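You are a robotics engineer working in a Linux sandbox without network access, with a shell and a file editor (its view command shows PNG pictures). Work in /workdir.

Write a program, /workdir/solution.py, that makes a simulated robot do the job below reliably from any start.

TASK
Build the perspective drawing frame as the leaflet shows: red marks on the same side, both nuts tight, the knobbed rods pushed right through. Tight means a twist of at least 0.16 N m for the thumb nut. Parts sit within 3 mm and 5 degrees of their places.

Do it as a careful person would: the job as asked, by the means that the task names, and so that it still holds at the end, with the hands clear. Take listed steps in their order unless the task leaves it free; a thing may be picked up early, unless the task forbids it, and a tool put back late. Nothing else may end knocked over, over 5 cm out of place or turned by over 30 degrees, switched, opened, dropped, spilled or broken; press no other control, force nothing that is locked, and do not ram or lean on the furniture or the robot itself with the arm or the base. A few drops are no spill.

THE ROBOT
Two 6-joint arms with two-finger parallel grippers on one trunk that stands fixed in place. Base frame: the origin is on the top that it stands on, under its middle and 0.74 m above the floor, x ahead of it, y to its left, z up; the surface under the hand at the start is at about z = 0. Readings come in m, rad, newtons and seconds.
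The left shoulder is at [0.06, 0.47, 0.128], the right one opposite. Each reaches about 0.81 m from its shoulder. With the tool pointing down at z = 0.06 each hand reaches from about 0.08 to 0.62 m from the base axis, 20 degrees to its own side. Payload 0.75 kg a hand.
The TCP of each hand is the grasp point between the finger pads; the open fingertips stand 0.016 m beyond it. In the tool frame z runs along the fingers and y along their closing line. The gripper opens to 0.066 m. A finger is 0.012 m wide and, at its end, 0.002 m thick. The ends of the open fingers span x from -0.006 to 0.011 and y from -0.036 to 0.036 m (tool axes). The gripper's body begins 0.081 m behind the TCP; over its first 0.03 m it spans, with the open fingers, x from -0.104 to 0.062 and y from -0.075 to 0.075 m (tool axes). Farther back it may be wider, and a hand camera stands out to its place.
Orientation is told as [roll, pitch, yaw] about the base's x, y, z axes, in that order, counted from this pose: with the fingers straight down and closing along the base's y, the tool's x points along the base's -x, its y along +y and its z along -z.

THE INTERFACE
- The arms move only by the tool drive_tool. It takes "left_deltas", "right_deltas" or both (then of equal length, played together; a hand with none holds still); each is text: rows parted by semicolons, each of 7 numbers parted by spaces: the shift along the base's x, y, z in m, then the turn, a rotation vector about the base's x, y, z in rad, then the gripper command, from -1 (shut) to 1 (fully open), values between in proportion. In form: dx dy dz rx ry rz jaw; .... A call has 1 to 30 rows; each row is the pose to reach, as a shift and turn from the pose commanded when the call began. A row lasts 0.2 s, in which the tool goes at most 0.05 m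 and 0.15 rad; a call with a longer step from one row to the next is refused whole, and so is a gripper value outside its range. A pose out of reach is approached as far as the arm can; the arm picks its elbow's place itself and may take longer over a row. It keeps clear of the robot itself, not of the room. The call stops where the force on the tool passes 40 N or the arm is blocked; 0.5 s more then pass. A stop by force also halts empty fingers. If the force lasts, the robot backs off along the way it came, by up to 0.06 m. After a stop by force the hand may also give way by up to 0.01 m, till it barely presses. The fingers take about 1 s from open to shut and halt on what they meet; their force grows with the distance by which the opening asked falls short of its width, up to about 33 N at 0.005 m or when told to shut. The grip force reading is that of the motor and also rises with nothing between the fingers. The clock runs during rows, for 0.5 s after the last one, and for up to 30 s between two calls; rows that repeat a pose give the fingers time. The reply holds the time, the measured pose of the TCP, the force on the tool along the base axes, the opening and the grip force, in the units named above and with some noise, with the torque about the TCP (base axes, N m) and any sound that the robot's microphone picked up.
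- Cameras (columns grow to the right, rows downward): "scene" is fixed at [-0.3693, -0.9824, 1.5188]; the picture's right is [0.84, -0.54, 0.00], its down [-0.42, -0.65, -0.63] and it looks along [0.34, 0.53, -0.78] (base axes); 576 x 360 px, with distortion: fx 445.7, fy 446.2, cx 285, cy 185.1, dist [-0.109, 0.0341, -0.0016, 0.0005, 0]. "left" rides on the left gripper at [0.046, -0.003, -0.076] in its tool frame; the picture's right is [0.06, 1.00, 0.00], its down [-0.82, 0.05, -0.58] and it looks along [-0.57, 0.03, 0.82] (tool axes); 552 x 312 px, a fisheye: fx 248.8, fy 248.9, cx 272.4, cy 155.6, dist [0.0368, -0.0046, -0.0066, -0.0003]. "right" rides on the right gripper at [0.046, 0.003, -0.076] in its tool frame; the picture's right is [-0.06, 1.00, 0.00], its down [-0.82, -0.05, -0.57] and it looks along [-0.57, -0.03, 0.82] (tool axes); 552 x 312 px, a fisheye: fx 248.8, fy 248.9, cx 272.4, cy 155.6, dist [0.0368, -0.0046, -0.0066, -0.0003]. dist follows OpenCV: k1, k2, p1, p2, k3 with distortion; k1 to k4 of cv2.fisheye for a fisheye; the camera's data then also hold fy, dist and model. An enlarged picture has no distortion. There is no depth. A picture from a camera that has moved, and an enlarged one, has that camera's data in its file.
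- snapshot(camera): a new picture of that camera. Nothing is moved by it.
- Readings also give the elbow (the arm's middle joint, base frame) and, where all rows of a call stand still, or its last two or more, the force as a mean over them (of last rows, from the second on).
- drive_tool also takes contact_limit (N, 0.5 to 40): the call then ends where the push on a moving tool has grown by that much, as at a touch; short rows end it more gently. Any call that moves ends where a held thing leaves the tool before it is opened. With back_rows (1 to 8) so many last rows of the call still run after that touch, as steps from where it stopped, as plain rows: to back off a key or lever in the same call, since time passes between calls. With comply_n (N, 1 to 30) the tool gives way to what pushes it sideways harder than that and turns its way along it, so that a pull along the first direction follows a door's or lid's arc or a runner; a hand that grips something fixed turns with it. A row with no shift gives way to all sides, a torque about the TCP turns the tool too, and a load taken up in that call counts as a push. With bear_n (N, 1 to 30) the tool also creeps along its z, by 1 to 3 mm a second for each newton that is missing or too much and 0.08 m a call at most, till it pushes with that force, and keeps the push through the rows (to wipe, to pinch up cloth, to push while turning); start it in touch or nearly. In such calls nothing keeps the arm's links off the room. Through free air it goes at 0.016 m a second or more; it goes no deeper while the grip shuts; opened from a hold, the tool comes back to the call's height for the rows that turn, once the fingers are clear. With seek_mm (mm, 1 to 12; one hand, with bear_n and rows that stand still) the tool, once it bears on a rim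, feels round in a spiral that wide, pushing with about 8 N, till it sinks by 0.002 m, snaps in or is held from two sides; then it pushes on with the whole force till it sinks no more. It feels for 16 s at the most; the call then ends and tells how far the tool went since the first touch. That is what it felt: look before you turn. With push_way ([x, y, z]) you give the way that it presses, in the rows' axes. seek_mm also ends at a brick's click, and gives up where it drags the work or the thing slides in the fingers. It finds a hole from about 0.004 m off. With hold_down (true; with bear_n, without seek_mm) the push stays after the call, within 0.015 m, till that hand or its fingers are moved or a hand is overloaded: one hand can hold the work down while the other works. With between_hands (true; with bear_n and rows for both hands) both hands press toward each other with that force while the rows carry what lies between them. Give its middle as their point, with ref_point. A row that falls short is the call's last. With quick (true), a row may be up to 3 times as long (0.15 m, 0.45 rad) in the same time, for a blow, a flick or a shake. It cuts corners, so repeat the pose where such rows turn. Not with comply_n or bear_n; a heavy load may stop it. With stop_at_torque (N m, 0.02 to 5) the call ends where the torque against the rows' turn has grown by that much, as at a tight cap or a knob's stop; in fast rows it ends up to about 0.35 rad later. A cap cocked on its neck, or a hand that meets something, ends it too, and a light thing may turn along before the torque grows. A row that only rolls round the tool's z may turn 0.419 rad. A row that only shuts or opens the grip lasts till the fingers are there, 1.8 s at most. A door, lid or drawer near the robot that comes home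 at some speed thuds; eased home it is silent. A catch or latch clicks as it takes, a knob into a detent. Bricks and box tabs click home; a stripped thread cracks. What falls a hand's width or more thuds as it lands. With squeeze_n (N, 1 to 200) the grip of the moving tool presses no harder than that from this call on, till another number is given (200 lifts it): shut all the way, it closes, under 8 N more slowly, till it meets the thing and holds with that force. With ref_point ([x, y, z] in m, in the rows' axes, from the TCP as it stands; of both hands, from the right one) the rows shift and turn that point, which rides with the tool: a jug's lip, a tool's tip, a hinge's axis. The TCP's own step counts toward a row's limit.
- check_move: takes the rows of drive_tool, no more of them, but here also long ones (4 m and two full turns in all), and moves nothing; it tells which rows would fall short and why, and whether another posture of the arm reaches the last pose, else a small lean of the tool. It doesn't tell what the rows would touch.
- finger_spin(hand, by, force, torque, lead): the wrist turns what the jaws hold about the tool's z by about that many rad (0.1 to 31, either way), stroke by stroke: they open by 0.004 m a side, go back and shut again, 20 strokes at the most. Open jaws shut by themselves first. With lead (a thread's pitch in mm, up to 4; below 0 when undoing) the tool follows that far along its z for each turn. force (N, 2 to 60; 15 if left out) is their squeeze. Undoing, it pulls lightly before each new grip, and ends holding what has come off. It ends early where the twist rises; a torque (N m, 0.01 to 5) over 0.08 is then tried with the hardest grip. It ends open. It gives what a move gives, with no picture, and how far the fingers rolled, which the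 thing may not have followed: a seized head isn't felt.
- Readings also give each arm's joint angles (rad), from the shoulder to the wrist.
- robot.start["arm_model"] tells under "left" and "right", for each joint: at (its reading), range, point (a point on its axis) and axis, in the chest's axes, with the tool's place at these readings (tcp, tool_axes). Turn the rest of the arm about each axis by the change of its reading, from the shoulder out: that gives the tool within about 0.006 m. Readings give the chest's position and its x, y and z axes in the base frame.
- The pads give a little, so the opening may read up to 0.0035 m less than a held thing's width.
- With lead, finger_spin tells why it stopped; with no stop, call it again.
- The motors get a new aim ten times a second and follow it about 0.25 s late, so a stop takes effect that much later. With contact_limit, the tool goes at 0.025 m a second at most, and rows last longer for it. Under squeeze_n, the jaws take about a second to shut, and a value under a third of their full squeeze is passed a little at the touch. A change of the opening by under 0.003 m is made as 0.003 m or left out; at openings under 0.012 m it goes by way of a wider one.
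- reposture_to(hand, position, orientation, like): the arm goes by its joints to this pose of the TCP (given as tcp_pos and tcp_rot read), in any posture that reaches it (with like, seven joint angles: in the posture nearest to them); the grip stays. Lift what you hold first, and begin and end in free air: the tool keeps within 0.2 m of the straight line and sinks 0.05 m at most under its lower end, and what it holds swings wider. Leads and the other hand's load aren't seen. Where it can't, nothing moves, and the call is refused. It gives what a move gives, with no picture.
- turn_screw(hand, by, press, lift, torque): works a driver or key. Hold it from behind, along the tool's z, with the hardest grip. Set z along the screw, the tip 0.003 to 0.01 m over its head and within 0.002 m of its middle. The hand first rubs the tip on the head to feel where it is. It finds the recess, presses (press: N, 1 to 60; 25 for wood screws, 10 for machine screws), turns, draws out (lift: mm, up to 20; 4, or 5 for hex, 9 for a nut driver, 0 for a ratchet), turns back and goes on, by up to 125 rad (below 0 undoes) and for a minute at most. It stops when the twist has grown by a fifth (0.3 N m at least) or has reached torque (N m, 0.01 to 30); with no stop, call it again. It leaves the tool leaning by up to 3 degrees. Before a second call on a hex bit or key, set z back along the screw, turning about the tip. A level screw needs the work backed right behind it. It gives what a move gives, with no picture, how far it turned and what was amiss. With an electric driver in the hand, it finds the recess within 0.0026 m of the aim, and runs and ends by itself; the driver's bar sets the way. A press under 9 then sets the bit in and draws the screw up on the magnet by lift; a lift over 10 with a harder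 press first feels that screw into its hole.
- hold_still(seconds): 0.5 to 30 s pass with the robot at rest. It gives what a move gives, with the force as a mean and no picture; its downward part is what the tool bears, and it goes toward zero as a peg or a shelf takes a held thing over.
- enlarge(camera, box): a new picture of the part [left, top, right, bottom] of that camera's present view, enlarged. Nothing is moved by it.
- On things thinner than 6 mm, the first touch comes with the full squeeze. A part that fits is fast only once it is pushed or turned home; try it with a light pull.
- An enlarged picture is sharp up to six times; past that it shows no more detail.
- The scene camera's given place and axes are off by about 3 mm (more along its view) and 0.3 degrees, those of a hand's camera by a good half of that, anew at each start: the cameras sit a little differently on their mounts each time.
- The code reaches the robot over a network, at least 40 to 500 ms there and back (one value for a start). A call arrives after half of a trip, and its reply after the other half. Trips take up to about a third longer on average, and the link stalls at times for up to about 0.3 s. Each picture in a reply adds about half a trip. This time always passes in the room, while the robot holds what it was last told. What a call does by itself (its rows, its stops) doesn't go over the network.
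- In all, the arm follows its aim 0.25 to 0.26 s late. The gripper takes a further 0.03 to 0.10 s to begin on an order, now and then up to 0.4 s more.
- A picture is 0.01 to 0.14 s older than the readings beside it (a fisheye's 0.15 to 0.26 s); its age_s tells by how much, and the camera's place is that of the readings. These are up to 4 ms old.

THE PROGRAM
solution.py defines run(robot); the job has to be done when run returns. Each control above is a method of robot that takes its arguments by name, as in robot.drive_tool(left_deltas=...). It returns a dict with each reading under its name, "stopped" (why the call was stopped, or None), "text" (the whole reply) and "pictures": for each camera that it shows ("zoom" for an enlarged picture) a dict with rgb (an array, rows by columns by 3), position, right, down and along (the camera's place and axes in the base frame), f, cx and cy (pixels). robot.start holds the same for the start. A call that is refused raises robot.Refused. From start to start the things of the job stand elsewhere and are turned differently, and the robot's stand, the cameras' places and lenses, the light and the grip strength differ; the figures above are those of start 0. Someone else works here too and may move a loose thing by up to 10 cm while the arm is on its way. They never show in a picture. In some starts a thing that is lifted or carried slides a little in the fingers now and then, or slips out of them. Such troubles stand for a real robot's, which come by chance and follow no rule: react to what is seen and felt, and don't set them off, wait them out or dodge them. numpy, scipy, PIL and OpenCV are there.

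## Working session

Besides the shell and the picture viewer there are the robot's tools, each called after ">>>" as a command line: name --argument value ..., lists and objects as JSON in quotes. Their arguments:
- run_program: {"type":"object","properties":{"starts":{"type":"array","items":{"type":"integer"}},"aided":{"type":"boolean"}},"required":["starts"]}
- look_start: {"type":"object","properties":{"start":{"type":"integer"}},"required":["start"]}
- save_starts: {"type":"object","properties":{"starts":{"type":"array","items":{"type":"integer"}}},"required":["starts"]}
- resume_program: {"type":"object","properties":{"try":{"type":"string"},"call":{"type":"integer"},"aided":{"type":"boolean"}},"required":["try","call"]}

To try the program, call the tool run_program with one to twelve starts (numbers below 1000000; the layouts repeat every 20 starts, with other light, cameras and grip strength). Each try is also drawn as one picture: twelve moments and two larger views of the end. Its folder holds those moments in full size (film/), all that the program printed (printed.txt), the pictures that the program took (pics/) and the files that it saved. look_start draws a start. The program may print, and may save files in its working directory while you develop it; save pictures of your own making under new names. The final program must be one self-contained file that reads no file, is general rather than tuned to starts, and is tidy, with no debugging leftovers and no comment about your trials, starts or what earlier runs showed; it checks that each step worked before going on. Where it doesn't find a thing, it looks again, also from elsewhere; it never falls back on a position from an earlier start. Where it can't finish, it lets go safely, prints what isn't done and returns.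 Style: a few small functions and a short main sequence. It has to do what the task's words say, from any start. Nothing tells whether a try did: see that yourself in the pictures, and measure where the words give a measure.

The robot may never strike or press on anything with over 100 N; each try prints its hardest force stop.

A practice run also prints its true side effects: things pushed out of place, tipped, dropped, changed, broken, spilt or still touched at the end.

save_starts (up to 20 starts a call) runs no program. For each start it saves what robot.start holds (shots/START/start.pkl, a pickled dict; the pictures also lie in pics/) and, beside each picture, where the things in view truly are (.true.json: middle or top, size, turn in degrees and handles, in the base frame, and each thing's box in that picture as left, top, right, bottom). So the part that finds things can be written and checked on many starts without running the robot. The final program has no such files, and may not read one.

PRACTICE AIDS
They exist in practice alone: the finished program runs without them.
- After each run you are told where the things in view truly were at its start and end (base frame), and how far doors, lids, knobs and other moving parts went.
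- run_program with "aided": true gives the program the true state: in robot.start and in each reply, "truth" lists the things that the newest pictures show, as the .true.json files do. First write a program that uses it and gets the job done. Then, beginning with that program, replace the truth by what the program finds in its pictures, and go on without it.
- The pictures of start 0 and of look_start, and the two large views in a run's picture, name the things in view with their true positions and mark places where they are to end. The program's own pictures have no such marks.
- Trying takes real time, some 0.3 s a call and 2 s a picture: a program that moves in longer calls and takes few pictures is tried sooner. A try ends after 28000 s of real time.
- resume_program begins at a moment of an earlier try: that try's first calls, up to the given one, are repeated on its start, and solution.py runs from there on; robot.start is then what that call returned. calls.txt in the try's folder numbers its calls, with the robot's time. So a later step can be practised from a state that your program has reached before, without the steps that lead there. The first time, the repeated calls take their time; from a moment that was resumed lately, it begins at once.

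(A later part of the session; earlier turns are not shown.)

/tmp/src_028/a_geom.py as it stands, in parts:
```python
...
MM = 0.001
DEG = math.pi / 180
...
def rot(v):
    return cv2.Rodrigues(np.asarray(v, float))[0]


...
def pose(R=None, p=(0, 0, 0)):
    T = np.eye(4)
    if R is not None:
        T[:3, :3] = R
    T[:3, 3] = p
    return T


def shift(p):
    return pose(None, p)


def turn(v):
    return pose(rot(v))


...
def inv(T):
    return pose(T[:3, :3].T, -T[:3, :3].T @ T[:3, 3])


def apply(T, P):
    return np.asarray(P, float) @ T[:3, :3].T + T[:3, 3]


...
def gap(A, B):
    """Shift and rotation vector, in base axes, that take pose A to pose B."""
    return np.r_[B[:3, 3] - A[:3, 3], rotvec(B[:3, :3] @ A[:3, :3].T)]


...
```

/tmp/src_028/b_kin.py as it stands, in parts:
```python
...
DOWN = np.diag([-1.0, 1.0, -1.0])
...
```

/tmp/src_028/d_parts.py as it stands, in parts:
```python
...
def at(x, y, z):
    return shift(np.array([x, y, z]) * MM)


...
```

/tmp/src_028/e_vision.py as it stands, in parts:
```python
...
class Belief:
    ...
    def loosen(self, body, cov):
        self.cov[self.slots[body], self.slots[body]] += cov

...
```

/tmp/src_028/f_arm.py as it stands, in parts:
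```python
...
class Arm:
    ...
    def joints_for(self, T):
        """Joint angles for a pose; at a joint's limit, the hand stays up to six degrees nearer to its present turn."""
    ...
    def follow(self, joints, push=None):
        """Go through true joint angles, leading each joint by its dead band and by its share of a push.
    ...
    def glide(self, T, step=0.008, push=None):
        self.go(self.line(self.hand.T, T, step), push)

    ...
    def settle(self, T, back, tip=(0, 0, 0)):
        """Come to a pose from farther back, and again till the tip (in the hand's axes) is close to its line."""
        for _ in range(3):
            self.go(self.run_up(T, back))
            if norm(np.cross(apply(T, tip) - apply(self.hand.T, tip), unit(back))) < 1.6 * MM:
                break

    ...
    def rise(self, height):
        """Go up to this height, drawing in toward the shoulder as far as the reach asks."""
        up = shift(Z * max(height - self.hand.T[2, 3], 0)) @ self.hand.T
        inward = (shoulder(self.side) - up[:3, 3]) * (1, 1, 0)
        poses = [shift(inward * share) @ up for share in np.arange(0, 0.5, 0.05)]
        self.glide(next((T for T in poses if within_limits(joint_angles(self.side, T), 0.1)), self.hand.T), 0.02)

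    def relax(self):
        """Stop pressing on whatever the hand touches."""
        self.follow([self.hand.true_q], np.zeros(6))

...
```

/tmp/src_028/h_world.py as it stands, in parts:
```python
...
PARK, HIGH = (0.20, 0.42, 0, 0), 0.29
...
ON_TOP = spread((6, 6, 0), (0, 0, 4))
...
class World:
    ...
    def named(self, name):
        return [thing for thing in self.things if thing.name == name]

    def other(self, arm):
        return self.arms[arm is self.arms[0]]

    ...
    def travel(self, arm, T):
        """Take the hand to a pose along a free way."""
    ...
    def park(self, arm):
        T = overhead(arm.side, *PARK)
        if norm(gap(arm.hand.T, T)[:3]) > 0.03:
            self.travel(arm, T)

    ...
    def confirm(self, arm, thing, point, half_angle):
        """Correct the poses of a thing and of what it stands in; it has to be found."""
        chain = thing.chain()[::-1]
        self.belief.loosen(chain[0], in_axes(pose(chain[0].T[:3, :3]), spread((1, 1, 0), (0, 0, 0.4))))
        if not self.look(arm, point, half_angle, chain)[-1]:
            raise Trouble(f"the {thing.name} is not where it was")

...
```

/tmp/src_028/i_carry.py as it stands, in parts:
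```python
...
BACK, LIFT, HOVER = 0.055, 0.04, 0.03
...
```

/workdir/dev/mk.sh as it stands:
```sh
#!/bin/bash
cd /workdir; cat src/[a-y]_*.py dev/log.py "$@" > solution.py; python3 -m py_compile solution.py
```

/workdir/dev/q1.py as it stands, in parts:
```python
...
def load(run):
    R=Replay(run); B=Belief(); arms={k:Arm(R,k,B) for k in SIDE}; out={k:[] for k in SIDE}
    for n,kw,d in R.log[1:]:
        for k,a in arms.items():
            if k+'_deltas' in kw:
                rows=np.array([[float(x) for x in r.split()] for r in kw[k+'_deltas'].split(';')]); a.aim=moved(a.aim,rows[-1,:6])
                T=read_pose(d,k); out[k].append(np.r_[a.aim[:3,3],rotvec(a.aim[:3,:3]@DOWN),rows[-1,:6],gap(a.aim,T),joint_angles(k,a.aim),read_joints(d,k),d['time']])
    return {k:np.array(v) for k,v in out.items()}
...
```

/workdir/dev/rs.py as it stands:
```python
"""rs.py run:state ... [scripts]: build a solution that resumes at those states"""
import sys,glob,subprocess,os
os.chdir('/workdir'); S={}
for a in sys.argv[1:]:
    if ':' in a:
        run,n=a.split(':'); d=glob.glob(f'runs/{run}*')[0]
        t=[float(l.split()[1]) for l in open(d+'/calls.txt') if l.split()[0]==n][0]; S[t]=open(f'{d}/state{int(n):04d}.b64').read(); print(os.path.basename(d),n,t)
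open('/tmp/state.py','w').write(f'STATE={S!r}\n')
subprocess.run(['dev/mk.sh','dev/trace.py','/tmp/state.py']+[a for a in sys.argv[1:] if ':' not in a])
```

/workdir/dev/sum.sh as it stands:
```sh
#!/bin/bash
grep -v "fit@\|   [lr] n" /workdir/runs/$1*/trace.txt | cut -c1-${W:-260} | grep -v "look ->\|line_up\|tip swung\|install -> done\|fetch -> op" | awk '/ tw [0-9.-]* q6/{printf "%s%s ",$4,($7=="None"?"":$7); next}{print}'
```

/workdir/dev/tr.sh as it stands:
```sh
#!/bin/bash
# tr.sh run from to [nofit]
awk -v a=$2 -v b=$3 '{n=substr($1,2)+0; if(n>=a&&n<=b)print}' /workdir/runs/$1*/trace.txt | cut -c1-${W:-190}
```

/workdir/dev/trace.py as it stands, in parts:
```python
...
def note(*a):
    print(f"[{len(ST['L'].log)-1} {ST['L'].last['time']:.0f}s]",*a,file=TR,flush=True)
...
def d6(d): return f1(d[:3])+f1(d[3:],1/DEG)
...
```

>>> run_program --starts '[262,266,273,276,279]' --aided true

```text
start 262: the program ran to its end; ended at 245 s after 68 calls; force stops 0; side effects: none; picture: runs/029_start262/film.png
truly, at the start (base frame, m): weighted base board middle [0.334, -0.016, 0.019], turned -81.0 degrees; drilled upright middle [0.275, 0.359, 0.09], turned -57.0 degrees; drilled upright middle [0.31, 0.305, 0.09], turned -57.0 degrees; plain grid rod middle [0.213, 0.322, 0.085], turned -57.0 degrees; plain grid rod middle [0.237, 0.285, 0.085], turned -57.0 degrees; plain grid rod middle [0.262, 0.247, 0.085], turned -57.0 degrees; sight post middle [0.508, 0.033, 0.031], turned 1.0 degrees; peep sight middle [0.29, 0.208, 0.043], turned -57.0 degrees; knobbed grid rod middle [0.334, -0.307, 0.02], turned -171.0 degrees; knobbed grid rod middle [0.384, -0.299, 0.02], turned -171.0 degrees; head rail middle [0.118, -0.235, 0.008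], turned 95.0 degrees; thumb nut middle [0.468, -0.188, 0.009], turned 154.0 degrees; thumb nut middle [0.505, -0.277, 0.009], turned 102.0 degrees; notched rest middle [0.359, -0.3, 0.012], turned -81.0 degrees; drilled stand middle [0.284, 0.282, 0.015], turned -57.0 degrees; leaflet middle [0.643, -0.002, 0.133], turned -91.0 degrees
truly, at the end (base frame, m): weighted base board middle [0.334, -0.016, 0.019], turned -81.0 degrees; drilled upright middle [0.275, 0.359, 0.09], turned -57.0 degrees; drilled upright middle [0.31, 0.305, 0.09], turned -57.0 degrees; plain grid rod middle [0.213, 0.322, 0.085], turned -57.0 degrees; plain grid rod middle [0.237, 0.285, 0.085], turned -57.0 degrees; plain grid rod middle [0.262, 0.247, 0.085], turned -57.0 degrees; sight post middle [0.508, 0.033, 0.031], turned 1.0 degrees; peep sight middle [0.29, 0.208, 0.043], turned -57.0 degrees; knobbed grid rod middle [0.334, -0.307, 0.02], turned -171.0 degrees; knobbed grid rod middle [0.384, -0.299, 0.02], turned -171.0 degrees; head rail middle [0.118, -0.235, 0.008], turned 95.0 degrees; thumb nut middle [0.468, -0.188, 0.009], turned 154.0 degrees; thumb nut middle [0.505, -0.277, 0.009], turned 102.0 degrees; notched rest middle [0.359, -0.3, 0.012], turned -81.0 degrees
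Traceback (most recent call last):
  File "solution.py", line 2244, in run
    LENS_DATA={s:{k:v for k,v in robot.start['pictures'][s].items() if k!='rgb'} for s in SIDE}; main(L)
                                                                                                 ~~~~^^^
  File "solution.py", line 2248, in main
    w=World(L); find_all(w); bring_board(w); withdraw(w)
                ~~~~~~~~^^^
  File "solution.py", line 1347, in find_all
    raise Trouble("not found: " + ", ".join(missing))
<run_path>.Trouble: not found: post

start 266: the program ran to its end; ended at 328 s after 110 calls; force stops 0; side effects: none; picture: runs/029_start266/film.png
truly, at the start (base frame, m): weighted base board middle [0.361, -0.023, 0.019], turned -89.0 degrees; drilled upright middle [0.412, 0.36, 0.09], turned -82.0 degrees; drilled upright middle [0.422, 0.295, 0.09], turned -82.0 degrees; plain grid rod middle [0.341, 0.352, 0.085], turned -82.0 degrees; plain grid rod middle [0.347, 0.308, 0.085], turned -82.0 degrees; plain grid rod middle [0.353, 0.263, 0.085], turned -82.0 degrees; sight post middle [0.183, -0.083, 0.031], turned 15.0 degrees; peep sight middle [0.362, 0.216, 0.043], turned -82.0 degrees; knobbed grid rod middle [0.362, -0.316, 0.02], turned -173.0 degrees; knobbed grid rod middle [0.411, -0.309, 0.02], turned -173.0 degrees; head rail middle [0.099, -0.204, 0.008], turned -69.0 degrees; thumb nut middle [0.499, -0.174, 0.009], turned -58.0 degrees; thumb nut middle [0.533, -0.322, 0.009], turned 93.0 degrees; notched rest middle [0.386, -0.31, 0.012], turned -82.0 degrees; drilled stand middle [0.388, 0.285, 0.015], turned -82.0 degrees; leaflet middle [0.64, -0.068, 0.133], turned -88.0 degrees
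truly, at the end (base frame, m): weighted base board middle [0.229, 0.017, 0.019], turned -89.0 degrees; drilled upright middle [0.412, 0.36, 0.09], turned -82.0 degrees; drilled upright middle [0.422, 0.295, 0.09], turned -82.0 degrees; plain grid rod middle [0.341, 0.352, 0.085], turned -82.0 degrees; plain grid rod middle [0.347, 0.308, 0.085], turned -82.0 degrees; plain grid rod middle [0.353, 0.263, 0.085], turned -82.0 degrees; sight post middle [0.168, -0.176, 0.031], turned 0.0 degrees; peep sight middle [0.362, 0.216, 0.043], turned -82.0 degrees; knobbed grid rod middle [0.362, -0.316, 0.02], turned -173.0 degrees; knobbed grid rod middle [0.411, -0.309, 0.02], turned -173.0 degrees; head rail middle [0.099, -0.204, 0.008], turned -69.0 degrees; thumb nut middle [0.499, -0.174, 0.009], turned -58.0 degrees; thumb nut middle [0.533, -0.322, 0.009], turned 93.0 degrees; notched rest middle [0.386, -0.31, 0.012], turned -82.0 degrees; drilled stand middle [0.388, 0.285, 0.015], turned -82.0 degrees

start 273: the program ran to its end; ended at 591 s after 230 calls; force stops 11, the hardest at 40 N; side effects: none; picture: runs/029_start273/film.png
truly, at the start (base frame, m): weighted base board middle [0.27, 0.011, 0.019], turned 172.0 degrees; drilled upright middle [0.336, 0.346, 0.09], turned -108.0 degrees; drilled upright middle [0.316, 0.284, 0.09], turned -108.0 degrees; plain grid rod middle [0.268, 0.371, 0.085], turned -108.0 degrees; plain grid rod middle [0.254, 0.328, 0.085], turned -108.0 degrees; plain grid rod middle [0.241, 0.285, 0.085], turned -108.0 degrees; sight post middle [0.402, 0.378, 0.031], turned 137.0 degrees; peep sight middle [0.228, 0.238, 0.043], turned -108.0 degrees; knobbed grid rod middle [0.292, -0.264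, 0.02], turned 178.0 degrees; knobbed grid rod middle [0.342, -0.265, 0.02], turned 178.0 degrees; head rail middle [0.122, -0.273, 0.008], turned 22.0 degrees; thumb nut middle [0.381, -0.138, 0.009], turned -91.0 degrees; thumb nut middle [0.436, -0.232, 0.009], turned 177.0 degrees; drilled stand middle [0.281, 0.29, 0.015], turned -108.0 degrees; notched rest middle [0.317, -0.262, 0.012], turned -92.0 degrees; leaflet middle [0.555, 0.032, 0.133], turned -83.0 degrees
truly, at the end (base frame, m): weighted base board middle [0.22, 0.017, 0.019], turned -100.0 degrees; drilled upright middle [0.336, 0.346, 0.09], turned -108.0 degrees; drilled upright middle [0.316, 0.284, 0.09], turned -108.0 degrees; plain grid rod middle [0.268, 0.371, 0.085], turned -108.0 degrees; plain grid rod middle [0.254, 0.328, 0.085], turned -108.0 degrees; plain grid rod middle [0.241, 0.285, 0.085], turned -108.0 degrees; sight post middle [0.402, 0.378, 0.031], turned 137.0 degrees; peep sight middle [0.228, 0.238, 0.043], turned -108.0 degrees; knobbed grid rod middle [0.292, -0.264, 0.02], turned 178.0 degrees; knobbed grid rod middle [0.342, -0.265, 0.02], turned 178.0 degrees; head rail middle [0.122, -0.273, 0.008], turned 22.0 degrees; thumb nut middle [0.381, -0.138, 0.009], turned -91.0 degrees; thumb nut middle [0.436, -0.232, 0.009], turned 177.0 degrees; drilled stand middle [0.281, 0.29, 0.015], turned -108.0 degrees; notched rest middle [0.317, -0.262, 0.012], turned -92.0 degrees

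start 276: the program ran to its end; ended at 218 s after 66 calls; force stops 0; side effects: none; picture: runs/029_start276/film.png
truly, at the start (base frame, m): weighted base board middle [0.171, 0.011, 0.019], turned 92.0 degrees; drilled upright middle [0.417, 0.386, 0.09], turned -119.0 degrees; drilled upright middle [0.386, 0.329, 0.09], turned -119.0 degrees; plain grid rod middle [0.356, 0.423, 0.085], turned -119.0 degrees; plain grid rod middle [0.334, 0.384, 0.085], turned -119.0 degrees; plain grid rod middle [0.312, 0.344, 0.085], turned -119.0 degrees; sight post middle [0.197, 0.223, 0.031], turned 33.0 degrees; peep sight middle [0.291, 0.301, 0.043], turned -119.0 degrees; knobbed grid rod middle [0.3, -0.251, 0.02], turned 177.0 degrees; knobbed grid rod middle [0.35, -0.253, 0.02], turned 177.0 degrees; head rail middle [0.067, -0.259, 0.008], turned -98.0 degrees; thumb nut middle [0.328, -0.053, 0.009], turned 129.0 degrees; thumb nut middle [0.494, -0.196, 0.009], turned -100.0 degrees; notched rest middle [0.325, -0.249, 0.012], turned -93.0 degrees; drilled stand middle [0.353, 0.341, 0.015], turned -119.0 degrees; leaflet middle [0.58, 0.065, 0.133], turned -86.0 degrees
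truly, at the end (base frame, m): weighted base board middle [0.171, 0.011, 0.019], turned 92.0 degrees; drilled upright middle [0.417, 0.386, 0.09], turned -119.0 degrees; drilled upright middle [0.386, 0.329, 0.09], turned -119.0 degrees; plain grid rod middle [0.356, 0.423, 0.085], turned -119.0 degrees; plain grid rod middle [0.334, 0.384, 0.085], turned -119.0 degrees; plain grid rod middle [0.312, 0.344, 0.085], turned -119.0 degrees; sight post middle [0.197, 0.223, 0.031], turned 33.0 degrees; peep sight middle [0.291, 0.301, 0.043], turned -119.0 degrees; knobbed grid rod middle [0.3, -0.251, 0.02], turned 177.0 degrees; knobbed grid rod middle [0.35, -0.253, 0.02], turned 177.0 degrees; head rail middle [0.067, -0.259, 0.008], turned -98.0 degrees; thumb nut middle [0.328, -0.053, 0.009], turned 129.0 degrees; thumb nut middle [0.494, -0.196, 0.009], turned -100.0 degrees; drilled stand middle [0.353, 0.341, 0.015], turned -119.0 degrees; notched rest middle [0.325, -0.249, 0.012], turned -93.0 degrees
Traceback (most recent call last):
  File "solution.py", line 2244, in run
    LENS_DATA={s:{k:v for k,v in robot.start['pictures'][s].items() if k!='rgb'} for s in SIDE}; main(L)
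                                                                                                 ~~~~^^^
  File "solution.py", line 2248, in main
    w=World(L); find_all(w); bring_board(w); withdraw(w)
                ~~~~~~~~^^^
  File "solution.py", line 1347, in find_all
    raise Trouble("not found: " + ", ".join(missing))
<run_path>.Trouble: not found: rail

start 279: the program ran to its end; ended at 946 s after 311 calls; force stops 11, the hardest at 40 N; side effects: none; picture: runs/029_start279/film.png
truly, at the start (base frame, m): weighted base board middle [0.384, -0.003, 0.019], turned -173.0 degrees; drilled upright middle [0.411, 0.327, 0.09], turned -85.0 degrees; drilled upright middle [0.416, 0.262, 0.09], turned -85.0 degrees; plain grid rod middle [0.339, 0.324, 0.085], turned -85.0 degrees; plain grid rod middle [0.342, 0.279, 0.085], turned -85.0 degrees; plain grid rod middle [0.346, 0.234, 0.085], turned -85.0 degrees; sight post middle [0.36, 0.414, 0.011], turned 66.0 degrees; peep sight middle [0.352, 0.187, 0.043], turned -85.0 degrees; knobbed grid rod middle [0.414, -0.329, 0.02], turned -177.0 degrees; knobbed grid rod middle [0.464, -0.326, 0.02], turned -177.0 degrees; head rail middle [0.285, -0.263, 0.008], turned 76.0 degrees; thumb nut middle [0.49, -0.154, 0.009], turned -156.0 degrees; thumb nut middle [0.522, -0.327, 0.009], turned -156.0 degrees; drilled stand middle [0.381, 0.254, 0.015], turned -85.0 degrees; notched rest middle [0.439, -0.324, 0.012], turned -87.0 degrees; leaflet middle [0.645, -0.018, 0.133], turned -91.0 degrees
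truly, at the end (base frame, m): weighted base board middle [0.272, 0.009, 0.019], turned -178.0 degrees; drilled upright middle [0.411, 0.327, 0.09], turned -85.0 degrees; drilled upright middle [0.416, 0.262, 0.09], turned -85.0 degrees; plain grid rod middle [0.339, 0.324, 0.085], turned -85.0 degrees; plain grid rod middle [0.342, 0.279, 0.085], turned -85.0 degrees; plain grid rod middle [0.346, 0.234, 0.085], turned -85.0 degrees; sight post middle [0.36, 0.414, 0.011], turned 66.0 degrees; peep sight middle [0.352, 0.187, 0.043], turned -85.0 degrees; knobbed grid rod middle [0.414, -0.329, 0.02], turned -177.0 degrees; knobbed grid rod middle [0.464, -0.326, 0.02], turned -177.0 degrees; head rail middle [0.239, -0.305, 0.008], turned -1.0 degrees; thumb nut middle [0.49, -0.154, 0.009], turned -156.0 degrees; thumb nut middle [0.522, -0.327, 0.009], turned -156.0 degrees; drilled stand middle [0.381, 0.254, 0.015], turned -85.0 degrees; notched rest middle [0.439, -0.324, 0.012], turned -87.0 degrees
```

```bash
cd /workdir; for r in 029_start266 029_start273; do echo == $r; W=200 dev/sum.sh $r | grep -v "finds\|found" | head -60; done
```

```text
== 029_start266
[32 92s] closer nut (496.6 -170.1 0.1) 15
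[36 111s] closer nut (534.3 -317.7 0.2) 18
[40 151s] closer post (182.0 -83.9 13.6) 41
[41 152s] bring_board =====
[41 152s] fetch post (183.0 -83.1 27.9) yaw -165.5 z (-0.0 -0.0 1.0) by right tilt 0 w 16 cost 0.0 cpu 88
[50 185s] put_down (170.0 -175.0 14.0)
[58 200s] push_board right (361.6 -22.2) -89 to (278.8 -31.3) -114 at (51.0 107.3 26.6) heading 288 cpu 90
[68 224s] push_board -> (303.9 -30.1) -111
[68 224s] push_board right (303.9 -30.1) -111 to (304.6 -18.1) -112 at (127.0 -0.0 24.6) heading 198 cpu 91
[77 242s] push_board -> (306.3 -12.8) -112
[77 242s] push_board left (306.3 -12.8) -112 to (235.8 -1.7) -86 at (-102.0 107.3 26.6) heading 270 cpu 92
[88 273s] push_board -> (254.8 0.3) -87
[88 273s] push_board right (254.8 0.3) -87 to (259.1 47.9) -67 at (127.0 82.0 24.6) heading 162 cpu 93
[99 301s] push_board -> (263.0 23.5) -76
[99 301s] push_board right (263.0 23.5) -76 to (227.4 19.0) -90 at (102.0 107.0 24.6) heading 270 cpu 95
[108 319s] push_board -> (233.1 17.2) -89
[110 328s] cpu 96.15379329699999
== 029_start273
[32 91s] closer nut (425.3 -228.4 -0.4) 16
[34 99s] closer nut (378.0 -137.7 0.1) 20
[36 131s] closer post (404.3 384.0 13.7) 24
[37 132s] bring_board =====
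[37 132s] push_board right (268.0 14.4) 173 to (272.8 25.3) 176 at (-51.0 107.0 24.6) heading 252 cpu 88
[47 160s] push_board -> (273.7 29.3) 177
[47 160s] push_board left (273.7 29.3) 177 to (272.9 17.3) 175 at (-51.0 -107.0 24.6) heading 90 cpu 95
[57 190s] push_board -> (275.9 15.2) 173
[57 190s] push_board right (275.9 15.2) 173 to (272.0 38.9) 170 at (0.0 107.0 24.6) heading 288 cpu 103
[67 222s] push_board -> (276.9 40.5) 172
[67 222s] push_board left (276.9 40.5) 172 to (232.5 58.8) 179 at (-127.3 0.0 26.6) heading 342 cpu 111
[78 256s] push_board -> (242.5 53.0) 179
[78 256s] push_board left (242.5 53.0) 179 to (231.0 56.5) 183 at (-127.0 -41.0 24.6) heading 342 cpu 117
[87 276s] push_board -> (230.2 57.9) -177
[87 276s] push_board left (230.2 57.9) -177 to (273.6 -13.6) -157 at (102.0 -107.0 24.6) heading 108 cpu 120
[96 297s] push_board -> (231.7 45.1) -173
[96 297s] push_board left (231.7 45.1) -173 to (271.6 -14.6) -156 at (102.0 -107.0 24.6) heading 108 cpu 123
[106 316s] push_board -> (234.5 33.3) -169
[106 316s] push_board left (234.5 33.3) -169 to (247.2 13.0) -163 at (102.0 -107.0 24.6) heading 108 cpu 128
[115 335s] push_board -> (238.8 17.9) -164
[115 335s] push_board left (238.8 17.9) -164 to (243.5 -29.8) -149 at (51.0 -107.0 24.6) heading 72 cpu 132
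[124 352s] push_board -> (239.1 6.6) -160
[124 352s] push_board right (239.1 6.6) -160 to (243.6 -29.1) -149 at (51.0 -107.3 26.6) heading 72 cpu 135
[137 389s] push_board -> (241.0 -22.0) -150
[137 389s] push_board right (241.0 -22.0) -150 to (252.7 -18.9) -145 at (127.0 82.0 24.6) heading 162 cpu 138
[147 412s] push_board -> (249.8 -17.6) -147
[147 412s] push_board left (249.8 -17.6) -147 to (216.7 -31.5) -132 at (-127.0 -82.0 24.6) heading 342 cpu 140
[157 439s] push_board -> (220.3 -34.5) -132
[157 439s] push_board left (220.3 -34.5) -132 to (212.5 -43.6) -129 at (-127.0 -82.0 24.6) heading 0 cpu 142
[166 454s] push_board -> (210.7 -45.0) -128
[166 454s] push_board right (210.7 -45.0) -128 to (220.4 -37.9) -124 at (127.0 41.0 24.6) heading 162 cpu 143
[177 481s] push_board -> (219.0 -37.6) -125
[177 481s] push_board left (219.0 -37.6) -125 to (193.5 -12.3) -108 at (-102.0 107.3 26.6) heading 252 cpu 144
[190 514s] push_board -> (198.2 -21.1) -111
[190 514s] push_board right (198.2 -21.1) -111 to (202.2 -9.8) -108 at (127.0 82.0 24.6) heading 180 cpu 146
[201 540s] push_board -> (201.0 -11.8) -109
[201 540s] push_board right (201.0 -11.8) -109 to (224.8 29.8) -95 at (127.0 41.0 24.6) heading 162 cpu 147
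[210 554s] push_board -> (206.8 -1.9) -106
[210 554s] push_board right (206.8 -1.9) -106 to (224.1 29.6) -96 at (127.0 41.0 24.6) heading 162 cpu 147
[220 570s] push_board -> (212.4 9.1) -103
[220 570s] push_board right (212.4 9.1) -103 to (223.5 30.4) -96 at (127.0 41.0 24.6) heading 162 cpu 148
[229 584s] push_board -> (218.0 20.8) -100
[230 591s] cpu 149.66176814099998
```

```bash
cd /workdir; W=230 dev/tr.sh 029_start273 87 125 | grep -v "fit@"; W=230 dev/tr.sh 029_start266 58 100 | grep -v "fit@"; python3 - <<'E'
import pickle,glob
L=pickle.load(open(glob.glob('/workdir/runs/029_start273/log.pkl')[0],'rb'))
for i in (91,92,93):
    n,k,r=L[i]; print(i,n,r.get('text','')[:600])
E
```

```text
[87 276s] push_board -> (230.2 57.9) -177
[87 276s] push_board left (230.2 57.9) -177 to (273.6 -13.6) -157 at (102.0 -107.0 24.6) heading 108 cpu 120
[88 285s]    l n27 to (121.3 172.6 79.6) miss (0.4 -0.6 0.2)(-0.5 -0.1 0.1) F(2.0 -3.3 -0.8) op 0.0  
[90 289s]    l n12 to (120.2 171.6 24.6) miss (0.7 -0.1 0.1)(0.3 0.1 0.3) F(0.8 -1.7 2.3) op 0.0  
[91 290s]    l n4 to (121.1 157.6 24.6) miss (-0.1 1.1 -0.8)(0.1 0.1 -0.1) F(-0.1 3.9 0.3) op 0.0  
[92 293s]    l n19 to (137.2 43.8 24.6) miss (-13.6 95.5 0.4)(-0.2 -0.3 -16.5) F(-0.1 -3.2 -0.4) op 0.0 push stopped in row 9 (left hand): the force on the tool passed its limit at 40 N (the readings are from after the stop); the 
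[93 294s]    l n1 to (123.7 139.4 25.0) miss (0.2 0.4 -0.1)(0.0 0.0 0.0) F(0.0 -3.0 0.5) op 0.0 push 
[94 295s]    l n3 to (122.2 153.7 24.9) miss (1.7 3.6 -0.7)(0.2 -0.1 0.1) F(0.3 -4.7 -0.9) op 0.0  
[95 297s]    l n8 to (123.9 157.3 79.2) miss (0.4 2.2 -1.2)(0.3 -0.1 0.1) F(0.8 0.8 -3.5) op 0.0  
[96 297s] push_board -> (231.7 45.1) -173
[96 297s] push_board left (231.7 45.1) -173 to (271.6 -14.6) -156 at (102.0 -107.0 24.6) heading 108 cpu 123
[97 301s]    l n2 to (115.1 151.9 79.6) miss (2.6 1.5 0.6)(0.1 -0.1 0.1) F(0.3 4.6 -1.2) op 0.0  
[99 305s]    l n12 to (114.8 151.9 24.6) miss (0.8 -1.5 1.1)(-0.2 -0.1 0.2) F(0.5 -0.9 1.7) op 0.0  
[100 307s]    l n9 to (114.8 151.9 24.6) miss (-0.1 -0.2 -0.6)(-0.0 0.0 -0.1) F(0.6 -0.6 1.8) op 0.0  
[101 309s]    l n4 to (116.6 138.0 24.6) miss (0.0 1.7 -1.3)(0.4 0.1 -0.2) F(-0.2 5.5 1.1) op 0.0  
[102 311s]    l n17 to (134.7 41.0 24.6) miss (-13.2 80.0 -0.4)(-0.7 -0.5 -13.9) F(1.7 -4.9 -0.6) op 0.0 push stopped in row 9 (left hand): the force on the tool passed its limit at 40 N (the readings are from after the stop); the
[103 312s]    l n1 to (121.5 121.1 24.2) miss (-0.2 0.6 -0.4)(0.1 0.0 -0.0) F(0.9 -4.5 -1.4) op 0.0 push 
[104 314s]    l n3 to (118.7 135.4 23.8) miss (-0.6 1.9 0.6)(-0.1 0.0 -0.1) F(1.6 -5.2 -0.7) op 0.0  
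[105 316s]    l n8 to (118.2 137.3 79.4) miss (-0.4 2.4 -0.8)(0.4 0.1 -0.2) F(0.2 -0.1 -3.2) op 0.0  
[106 316s] push_board -> (234.5 33.3) -169
[106 316s] push_board left (234.5 33.3) -169 to (247.2 13.0) -163 at (102.0 -107.0 24.6) heading 108 cpu 128
[107 323s]    l n2 to (110.8 132.0 79.6) miss (0.4 0.8 0.6)(0.0 0.1 -0.2) F(0.2 4.0 -0.6) op 0.0  
[109 326s]    l n12 to (110.5 132.0 24.6) miss (-0.1 -1.3 0.9)(-0.1 0.3 0.3) F(0.0 -0.5 1.6) op 0.0  
[110 328s]    l n4 to (113.2 118.2 24.6) miss (-0.1 0.8 -0.7)(0.3 0.1 0.2) F(-1.4 4.1 -0.1) op 0.0  
[111 330s]    l n9 to (118.3 85.7 24.6) miss (0.8 10.5 -0.4)(-0.2 -0.3 -1.4) F(-0.2 -4.4 -0.3) op 0.0 push stopped in row 10 (left hand): the force on the tool passed its limit at 40 N (the readings are from after the stop); the c
[112 331s]    l n1 to (119.1 96.2 24.2) miss (-0.1 0.1 -0.1)(0.0 0.0 0.0) F(0.2 -3.2 -0.8) op 0.0 push 
[113 333s]    l n3 to (115.2 109.8 24.1) miss (1.0 2.2 0.1)(0.3 0.1 0.0) F(2.0 -4.9 -1.4) op 0.0  
[114 335s]    l n8 to (116.2 112.0 79.1) miss (-0.7 2.0 -1.0)(0.2 0.1 -0.1) F(-0.2 0.4 -2.5) op 0.0  
[115 335s] push_board -> (238.8 17.9) -164
[115 335s] push_board left (238.8 17.9) -164 to (243.5 -29.8) -149 at (51.0 -107.0 24.6) heading 72 cpu 132
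[116 340s]    l n4 to (155.7 119.5 79.6) miss (2.4 0.3 0.8)(0.2 0.2 0.5) F(-2.5 5.0 -1.1) op 0.0  
[118 344s]    l n12 to (155.6 119.4 24.6) miss (0.8 -1.1 0.8)(0.0 -0.1 -0.0) F(0.9 -2.0 2.4) op 0.0  
[119 345s]    l n4 to (159.6 105.9 24.6) miss (-1.0 0.8 -0.6)(-0.0 0.1 -0.1) F(-1.5 4.2 0.5) op 0.0  
[120 348s]    l n13 to (145.0 35.9 24.6) miss (3.0 52.5 0.2)(-0.4 0.1 -11.4) F(0.1 -4.4 -0.8) op 0.0 push stopped in row 9 (left hand): the force on the tool passed its limit at 40 N (the readings are from after the stop); the com
[121 349s]    l n1 to (148.0 88.4 24.8) miss (-0.0 0.2 0.1)(0.0 -0.0 0.0) F(2.0 -2.9 -1.1) op 0.0 push 
[122 350s]    l n3 to (143.3 101.8 24.9) miss (1.0 2.1 -0.9)(0.2 0.1 0.0) F(2.1 -4.8 -0.6) op 0.0  
[123 352s]    l n8 to (144.4 103.9 79.0) miss (0.2 2.0 0.6)(0.4 -0.0 -0.1) F(-0.8 -0.6 -3.1) op 0.0  
[124 352s] push_board -> (239.1 6.6) -160
[124 352s] push_board right (239.1 6.6) -160 to (243.6 -29.1) -149 at (51.0 -107.3 26.6) heading 72 cpu 135
[125 361s]    l n25 to (200.0 420.0 290.0) miss (9.3 7.3 3.9)(-0.0 0.2 0.2) F(-0.2 -0.1 -2.3) op 0.0  
[58 200s]    r n8 to (167.5 -176.5 108.3) miss (-0.1 -0.9 -1.4)(-0.3 0.2 -0.1) F(0.5 0.3 -3.1) op 33.3  
[58 200s] push_board right (361.6 -22.2) -89 to (278.8 -31.3) -114 at (51.0 107.3 26.6) heading 288 cpu 90
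[60 209s]    r n30 to (483.7 -71.4 81.6) miss (0.5 -0.4 0.5)(-0.1 0.1 -0.3) F(-7.9 -7.2 -0.8) op 0.0  
[62 213s]    r n12 to (484.3 -70.7 26.6) miss (-1.3 -0.8 -3.2)(-0.3 0.3 0.0) F(-3.8 -3.3 0.4) op 0.0  
[63 214s]    r n4 to (470.3 -71.0 26.6) miss (3.6 0.4 3.8)(0.6 -0.7 -0.1) F(9.5 7.7 -1.1) op 0.0  
[64 219s]    r n19 to (356.5 -122.0 26.6) miss (21.7 -12.0 16.3)(0.8 -2.1 -1.5) F(-2.9 -3.6 -0.3) op 0.0 push stopped in row 20 (right hand): the arm was blocked (hand on something outside); the commanded pose is now the measured 
[65 220s]    r n1 to (378.2 -134.0 43.0) miss (0.5 0.2 0.3)(0.0 -0.1 0.0) F(-3.4 -3.3 0.9) op 0.0 push 
[66 222s]    r n3 to (391.4 -139.8 43.3) miss (4.1 -1.0 -1.4)(-0.0 0.2 -0.2) F(-4.6 -3.0 0.3) op 0.0  
[67 224s]    r n8 to (395.4 -140.8 96.9) miss (-0.7 -0.8 -2.3)(-0.2 0.2 -0.4) F(0.1 0.0 -2.4) op 0.0  
[68 224s] push_board -> (303.9 -30.1) -111
[68 224s] push_board right (303.9 -30.1) -111 to (304.6 -18.1) -112 at (127.0 -0.0 24.6) heading 198 cpu 91
[69 230s]    r n16 to (254.5 -162.1 79.6) miss (0.7 -1.6 -1.6)(-0.2 0.2 0.5) F(3.1 3.1 -0.1) op 0.0  
[71 233s]    r n12 to (254.4 -162.3 24.6) miss (-0.2 0.5 0.8)(0.2 -0.3 -0.2) F(-0.6 0.7 2.2) op 0.0  
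[72 235s]    r n4 to (259.3 -149.2 24.6) miss (-1.1 0.1 0.6)(0.2 0.3 -0.4) F(-2.0 -3.3 0.7) op 0.0  
[73 237s]    r n7 to (256.5 -135.8 24.6) miss (-4.6 6.5 2.5)(1.2 0.1 0.4) F(-5.8 -19.0 1.5) op 0.0 push 
[74 238s]    r n1 to (251.9 -129.3 27.1) miss (-0.5 1.5 0.4)(0.1 -0.1 0.1) F(-0.9 -0.8 -1.0) op 0.0 push 
[75 240s]    r n3 to (246.1 -140.8 27.5) miss (-0.3 0.2 -1.9)(-0.1 0.2 0.2) F(2.0 4.6 -2.4) op 0.0  
[76 242s]    r n8 to (245.9 -140.7 80.6) miss (-0.4 -0.5 -0.1)(-0.0 0.1 -0.2) F(0.2 0.5 -3.0) op 0.0  
[77 242s] push_board -> (306.3 -12.8) -112
[77 242s] push_board left (306.3 -12.8) -112 to (235.8 -1.7) -86 at (-102.0 107.3 26.6) heading 270 cpu 92
[78 248s]    r n21 to (200.0 -420.0 290.0) miss (-0.4 -1.6 -2.3)(0.1 -0.3 -0.1) F(-0.1 0.1 -2.0) op 0.0  
[80 258s]    l n40 to (457.4 35.2 81.6) miss (-0.2 -2.4 -3.9)(0.6 0.1 -0.3) F(-7.8 9.1 -1.3) op 0.0  
[82 262s]    l n11 to (459.5 34.6 26.6) miss (-0.1 -1.5 0.4)(-0.3 -0.2 -0.2) F(-3.2 3.7 1.1) op 0.0  
[83 263s]    l n4 to (446.6 40.1 26.6) miss (4.5 0.6 3.4)(-0.5 -1.0 -0.1) F(6.9 -5.8 -1.6) op 0.0  
[84 267s]    l n17 to (337.7 109.1 26.6) miss (20.1 12.2 15.2)(-0.6 -1.5 1.9) F(22.4 2.4 8.2) op 0.0 push 
[85 269s]    l n1 to (357.8 121.3 41.8) miss (-2.9 1.6 0.4)(0.6 0.3 -0.0) F(-1.9 1.8 0.3) op 0.0 push 
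[86 270s]    l n3 to (368.8 124.4 42.2) miss (-0.9 2.7 -0.4)(0.3 0.4 0.2) F(-4.4 4.3 -0.7) op 0.0  
[87 273s]    l n8 to (367.9 127.1 96.8) miss (0.8 0.7 -2.0)(0.3 -0.1 0.2) F(-0.1 -0.3 -3.5) op 0.0  
[88 273s] push_board -> (254.8 0.3) -87
[88 273s] push_board right (254.8 0.3) -87 to (259.1 47.9) -67 at (127.0 82.0 24.6) heading 162 cpu 93
[90 282s]    l n29 to (200.0 420.0 290.0) miss (-1.6 -0.2 -1.3)(-0.6 -0.4 -0.3) F(2.0 -0.9 2.9) op 0.0  
[91 287s]    r n22 to (342.9 -136.9 79.6) miss (-2.4 6.5 3.6)(-0.0 0.1 0.3) F(-3.3 -3.4 0.6) op 0.0  
[93 291s]    r n12 to (343.7 -138.0 24.6) miss (-0.1 -0.3 -0.5)(-0.2 -0.1 -0.1) F(-0.3 0.7 2.4) op 0.0  
[94 292s]    r n4 to (343.1 -124.1 24.6) miss (0.4 -2.1 -0.9)(-0.0 0.2 -0.2) F(-3.5 -6.8 2.1) op 0.0  
[95 296s]    r n13 to (384.9 -37.6 24.6) miss (-3.7 21.1 17.9)(3.8 -1.1 0.4) F(2.8 -6.0 4.3) op 0.0 push 
[96 297s]    r n1 to (381.1 -16.5 42.5) miss (-0.2 1.2 0.2)(0.2 -0.0 0.1) F(-0.9 -2.1 -1.0) op 0.0 push 
[97 298s]    r n3 to (386.7 -28.0 42.7) miss (-1.0 2.2 1.5)(0.2 0.4 0.1) F(5.5 7.0 -0.9) op 0.0  
[98 301s]    r n8 to (385.7 -25.8 99.3) miss (-1.1 0.1 -0.9)(0.2 0.2 0.1) F(-0.1 0.4 -3.1) op 0.0  
[99 301s] push_board -> (263.0 23.5) -76
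[99 301s] push_board right (263.0 23.5) -76 to (227.4 19.0) -90 at (102.0 107.0 24.6) heading 270 cpu 95
[100 306s]    r n15 to (404.9 -46.6 79.6) miss (2.1 2.2 -5.1)(-0.2 -0.1 -0.2) F(3.8 4.0 0.5) op 0.0  
91 drive_tool time: 290.2
left_tcp_pos: [0.1205, 0.1535, 0.0271]
left_tcp_rot: [-0.066, -0.25, -1.368]
left_force: [-0.1, 3.9, 0.3]
left_torque: [-0.06, -0.04, -0.06]
left_opening: 0.0
left_grasp_force: 24.1
left_joint angles: [1.337, -0.009, 0.0, 2.347, 0.14, 0.56, -0.15]
left_elbow: [0.0731, 0.415, 0.4289]
right_tcp_pos: [0.1982, -0.4328, 0.2893]
right_tcp_rot: [-0.037, 0.006, -0.057]
right_force: [0.0, 0.9, 0.6]
right_torque: [0.02, 0.01, 0.03]
right_opening: 0.0
right_grasp_force: 0.1
right_joint angles: [0.307, -0.67, 0.0, 1.941, -0.033, 1.892, 0.353]
right_elbow: [-0.0729, -0.5122, 0.3999]
left joints
92 drive_tool time: 292.6
left_tcp_pos: [0.123, 0.1346, 0.0284]
left_tcp_rot: [-0.066, -0.253, -1.311]
left_force: [-0.1, -3.2, -0.4]
left_torque: [0.07, -0.01, 0.01]
left_opening: 0.0
left_grasp_force: 0.1
left_joint angles: [1.353, 0.038, 0.0, 2.281, 0.105, 0.569, -0.049]
left_elbow: [0.075, 0.401, 0.426]
right_tcp_pos: [0.1981, -0.4328, 0.2893]
right_tcp_rot: [-0.037, 0.006, -0.057]
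right_force: [0.2, 0.6, -0.3]
right_torque: [0.02, -0.02, 0.01]
right_opening: 0.0
right_grasp_force: 0.1
right_joint angles: [0.307, -0.67, 0.0, 1.941, -0.033, 1.892, 0.353]
right_elbow: [-0.0729, -0.5122, 0.3999]
left joint
93 drive_tool time: 293.5
left_tcp_pos: [0.123, 0.1348, 0.0283]
left_tcp_rot: [-0.066, -0.253, -1.311]
left_force: [0.0, -3.0, 0.5]
left_torque: [0.02, 0.0, -0.01]
left_opening: 0.0
left_grasp_force: 0.0
left_joint angles: [1.351, 0.038, 0.0, 2.283, 0.105, 0.569, -0.049]
left_elbow: [0.075, 0.401, 0.426]
right_tcp_pos: [0.1981, -0.4328, 0.2893]
right_tcp_rot: [-0.037, 0.006, -0.057]
right_force: [-0.3, -1.0, -0.6]
right_torque: [0.02, 0.01, 0.07]
right_opening: 0.0
right_grasp_force: 0.0
right_joint angles: [0.307, -0.67, 0.0, 1.941, -0.033, 1.892, 0.353]
right_elbow: [-0.0729, -0.5122, 0.3999]
left joints 
```

```bash
cd /workdir; ls runs/029_start273/state* runs/029_start279/state* runs/029_start266/state*; python3 - <<'E'
import pickle,glob
L=pickle.load(open('/workdir/runs/029_start273/log.pkl','rb'))
for i in (92,):
    n,k,r=L[i]; print(k['left_deltas'].replace('; ','\n')); print(r['stopped'])
E
W=200 dev/sum.sh 029_start279 | grep "push_board\|TROUBLE" | awk '/->/{print "   => " $5,$6,$7; next}{printf "%s",$0}' | cut -c1-150; grep -c "blocked" runs/029_start279/trace.txt
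```

```text
runs/029_start266/state0041.b64
runs/029_start273/state0037.b64
runs/029_start279/state0044.b64
0.00269 -0.00541 0.00472 -0.02366 -0.00849 0.00210 -1.00000
0.00490 -0.00975 0.00792 -0.04200 -0.01401 0.00565 -1.00000
0.00713 -0.01404 0.01121 -0.06033 -0.01958 0.00920 -1.00000
0.00937 -0.01828 0.01458 -0.07864 -0.02518 0.01277 -1.00000
0.01162 -0.02247 0.01804 -0.09694 -0.03082 0.01634 -1.00000
0.01143 -0.03020 0.01719 -0.09237 -0.02498 0.03938 -1.00000
0.01264 -0.03784 0.01727 -0.09100 -0.02158 0.06501 -1.00000
0.01307 -0.04590 0.01762 -0.09013 -0.01706 0.08819 -1.00000
0.01492 -0.05339 0.01765 -0.08828 -0.01402 0.11401 -1.00000
0.01586 -0.06140 0.01800 -0.08728 -0.00984 0.13726 -1.00000
0.01835 -0.06874 0.01798 -0.08504 -0.00718 0.16326 -1.00000
0.01980 -0.07667 0.01832 -0.08399 -0.00334 0.18658 -1.00000
0.02290 -0.08384 0.01827 -0.08145 -0.00106 0.21278 -1.00000
0.02486 -0.09168 0.01861 -0.08038 0.00246 0.23616 -1.00000
0.02858 -0.09867 0.01853 -0.07763 0.00436 0.26254 -1.00000
0.03103 -0.10640 0.01888 -0.07659 0.00758 0.28599 -1.00000
0.03534 -0.11318 0.01876 -0.07367 0.00913 0.31254 -1.00000
0.03828 -0.12078 0.01911 -0.07269 0.01208 0.33605 -1.00000
0.04317 -0.12734 0.01897 -0.06965 0.01329 0.36277 -1.00000
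0.04317 -0.12734 0.01897 -0.06965 0.01329 0.36277 -1.00000
stopped in row 9 (left hand): the force on the tool passed its limit at 40 N (the readings are from after the stop); the commanded pose is now the measured one
[60 198s] push_board left (387.2 5.7) -172 to (363.3 7.7) -162 at (-127.3 -82.0 26.6) heading 342 cpu 95   => (369.3 7.6) -163
[72 238s] push_board left (369.3 7.6) -163 to (374.0 -28.0) -146 at (102.0 -107.0 24.6) heading 72 cpu 104   => (369.8 -1.9) -159
[81 264s] push_board right (369.8 -1.9) -159 to (373.5 -25.6) -147 at (102.0 -107.3 26.6) heading 72 cpu 114   => (372.4 -20.8) -149
[92 299s] push_board right (372.4 -20.8) -149 to (338.3 27.8) -177 at (102.0 107.0 24.6) heading 288 cpu 122   => (364.4 -4.8) -157
[102 328s] push_board right (364.4 -4.8) -157 to (345.2 25.5) -174 at (102.0 107.0 24.6) heading 288 cpu 133   => (358.5 15.1) -165
[112 354s] push_board left (358.5 15.1) -165 to (364.2 -44.4) -148 at (51.0 -107.0 24.6) heading 72 cpu 142   => (359.5 -1.3) -161
[123 389s] push_board right (359.5 -1.3) -161 to (342.1 30.1) -178 at (102.0 107.0 24.6) heading 288 cpu 152   => (355.6 12.9) -167
[134 424s] push_board left (355.6 12.9) -167 to (365.3 -45.7) -138 at (102.0 -107.0 24.6) heading 72 cpu 162   => (355.7 2.8) -162
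[144 455s] push_board right (355.7 2.8) -162 to (365.2 -44.0) -139 at (102.0 -107.3 26.6) heading 72 cpu 171   => (364.4 -35.8) -142
[157 498s] push_board right (364.4 -35.8) -142 to (316.3 31.0) -182 at (102.0 107.0 24.6) heading 288 cpu 180   => (355.7 -23.0) -150
[169 531s] push_board left (355.7 -23.0) -150 to (363.0 -45.8) -139 at (102.0 -107.0 24.6) heading 72 cpu 190   => (357.4 -31.5) -146
[179 564s] push_board right (357.4 -31.5) -146 to (316.4 26.4) -180 at (102.0 107.0 24.6) heading 288 cpu 199   => (348.6 -18.3) -153
[190 599s] push_board right (348.6 -18.3) -153 to (359.2 -52.6) -136 at (102.0 -107.0 24.6) heading 72 cpu 207   => (359.8 -48.8) -138
[202 633s] push_board right (359.8 -48.8) -138 to (307.1 14.4) -178 at (102.0 107.0 24.6) heading 288 cpu 214   => (347.8 -36.7) -146
[214 665s] push_board right (347.8 -36.7) -146 to (311.8 10.5) -175 at (102.0 107.0 24.6) heading 288 cpu 221   => (338.7 -22.6) -154
[223 686s] push_board left (338.7 -22.6) -154 to (348.6 -57.1) -137 at (102.0 -107.0 24.6) heading 72 cpu 230   => (341.9 -39.5) -146
[233 717s] push_board right (341.9 -39.5) -146 to (300.9 18.4) -180 at (102.0 107.0 24.6) heading 288 cpu 237   => (331.3 -20.6) -156
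[244 751s] push_board right (331.3 -20.6) -156 to (311.5 9.4) -173 at (102.0 107.0 24.6) heading 288 cpu 246   => (325.4 -3.9) -164
[254 776s] push_board right (325.4 -3.9) -164 to (314.1 17.3) -176 at (102.0 107.0 24.6) heading 288 cpu 254   => (322.5 12.7) -171
[264 800s] push_board left (322.5 12.7) -171 to (319.9 -23.2) -161 at (51.0 -107.0 24.6) heading 72 cpu 263   => (321.9 -6.3) -166
[274 833s] push_board right (321.9 -6.3) -166 to (305.8 25.8) -177 at (51.0 107.0 24.6) heading 288 cpu 271   => (315.9 18.6) -172
[286 868s] push_board right (315.9 18.6) -172 to (281.8 7.5) -188 at (-127.3 82.0 26.6) heading 18 cpu 278   => (296.2 11.4) 176
[297 899s] push_board left (296.2 11.4) 176 to (261.8 21.9) 186 at (-127.3 -41.0 26.6) heading 342 cpu 286   => (273.1 14.8) -174
6
```

```bash
cd /workdir; cat > /tmp/m_x.py <<'E'
def pusher(way,s,edge,tilt,z=0.012):
    depth=120 if way%180==0 else 100
    R=turn(-Y*tilt*DEG)@turn(Z*math.pi*(edge>0))@pose(DOWN)
    x0,x1=((-1.1,-16),(8.9,16.8))[edge>0]
    line=np.linspace((x0,0,16.1),(x1,0,-25),42)*MM
    P=apply(R,line); P=P-P[0]*Z; top=(37 if way==270 else 25)*MM-z
    return turn(Z*way*DEG)@at(-depth,s,0)@shift((-P[P[:,2]<=top,0].max(),0,z-apply(R,line[0])[2]))@R
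def trial(w,arm,way,s,edge,tilt,steps,rows,step,F=20):
    board=w.named('board')[0]; hand=pusher(way,s,edge,tilt); n=board.T[:3,:3]@rot(Z*way*DEG)@X
    note('TRIAL',arm.side,way,s,edge,tilt,steps,rows,step)
    w.park(w.other(arm)); arm.jaw=0
    w.travel(arm,shift(Z*BACK-n*0.014)@board.T@hand); w.confirm(arm,board,apply(board.T,hand[:3,3]/2),0.7)
    arm.settle(shift(-n*0.014)@board.T@hand,Z*0.012); arm.glide(board.T@hand,0.005); T0=board.T@hand; k=0
    for i in range(steps):
        ks=np.arange(k+1,k+rows+1); k+=rows
        if arm.follow([arm.joints_for(shift(n*step*max(j-4,0))@T0) for j in ks],[np.r_[n*F*min(j/4,1),0,0,0] for j in ks]): break
        note('   along %.1f F %.1f Fz %.1f'%((arm.hand.T[:3,3]-T0[:3,3])@n*1e3,-arm.force@n,arm.force[2]))
    board.T=shift(n*((arm.hand.T[:3,3]-T0[:3,3])@n))@board.T; w.belief.loosen(board,ON_TOP*2); arm.relax(); arm.glide(shift(-n*0.014)@arm.hand.T); arm.glide(shift(Z*BACK)@arm.hand.T)
    b0=T0@inv(hand); w.confirm(arm,board,apply(board.T,hand[:3,3]/2),0.7); note('   board moved',d6(gap(b0,board.T)))
def resumed(w):
    l,r=w.arms
    for a in [(l,90,0,-1,12,7,2,0.003),(r,270,0,-1,12,7,2,0.003),(l,90,0,-1,25,7,2,0.003),(r,270,0,-1,25,7,2,0.003),
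              (l,90,0,-1,25,1,18,0.002),(r,270,0,-1,25,1,11,0.004),(l,90,0,-1,25,1,9,0.006),(r,270,0,-1,12,1,18,0.002),(l,0,0,1,0,7,2,0.003),(r,0,0,1,8,7,2,0.003)]:
        try: trial(w,*a)
        except Trouble as t: note('TROUBLE',t); a[0].rise(HIGH)
E
python3 dev/rs.py 029_start273:37 /tmp/m_x.py
```

```text
029_start273 37 132.2
```

>>> resume_program --try "029_start273" --call 37 --aided true

```text
start 273: the program ran to its end; ended at 358 s after 106 calls; force stops 0; side effects: none; picture: runs/030_start273/film.png
truly, at the start (base frame, m): weighted base board middle [0.27, 0.011, 0.019], turned 172.0 degrees; drilled upright middle [0.336, 0.346, 0.09], turned -108.0 degrees; drilled upright middle [0.316, 0.284, 0.09], turned -108.0 degrees; plain grid rod middle [0.268, 0.371, 0.085], turned -108.0 degrees; plain grid rod middle [0.254, 0.328, 0.085], turned -108.0 degrees; plain grid rod middle [0.241, 0.285, 0.085], turned -108.0 degrees; sight post middle [0.402, 0.378, 0.031], turned 137.0 degrees; peep sight middle [0.228, 0.238, 0.043], turned -108.0 degrees; knobbed grid rod middle [0.292, -0.264, 0.02], turned 178.0 degrees; knobbed grid rod middle [0.342, -0.265, 0.02], turned 178.0 degrees; head rail middle [0.122, -0.273, 0.008], turned 22.0 degrees; thumb nut middle [0.381, -0.138, 0.009], turned -91.0 degrees; thumb nut middle [0.436, -0.232, 0.009], turned 177.0 degrees; drilled stand middle [0.281, 0.29, 0.015], turned -108.0 degrees; notched rest middle [0.317, -0.262, 0.012], turned -92.0 degrees; leaflet middle [0.555, 0.032, 0.133], turned -83.0 degrees
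truly, at the end (base frame, m): weighted base board middle [0.275, 0.019, 0.019], turned 172.0 degrees; drilled upright middle [0.336, 0.346, 0.09], turned -108.0 degrees; drilled upright middle [0.316, 0.284, 0.09], turned -108.0 degrees; plain grid rod middle [0.268, 0.371, 0.085], turned -108.0 degrees; plain grid rod middle [0.254, 0.328, 0.085], turned -108.0 degrees; plain grid rod middle [0.241, 0.285, 0.085], turned -108.0 degrees; sight post middle [0.402, 0.378, 0.031], turned 137.0 degrees; peep sight middle [0.228, 0.238, 0.043], turned -108.0 degrees; knobbed grid rod middle [0.292, -0.264, 0.02], turned 178.0 degrees; knobbed grid rod middle [0.342, -0.265, 0.02], turned 178.0 degrees; head rail middle [0.122, -0.273, 0.008], turned 22.0 degrees; thumb nut middle [0.384, -0.142, 0.009], turned -84.0 degrees; drilled stand middle [0.281, 0.29, 0.015], turned -108.0 degrees; notched rest middle [0.317, -0.262, 0.012], turned -92.0 degrees
```

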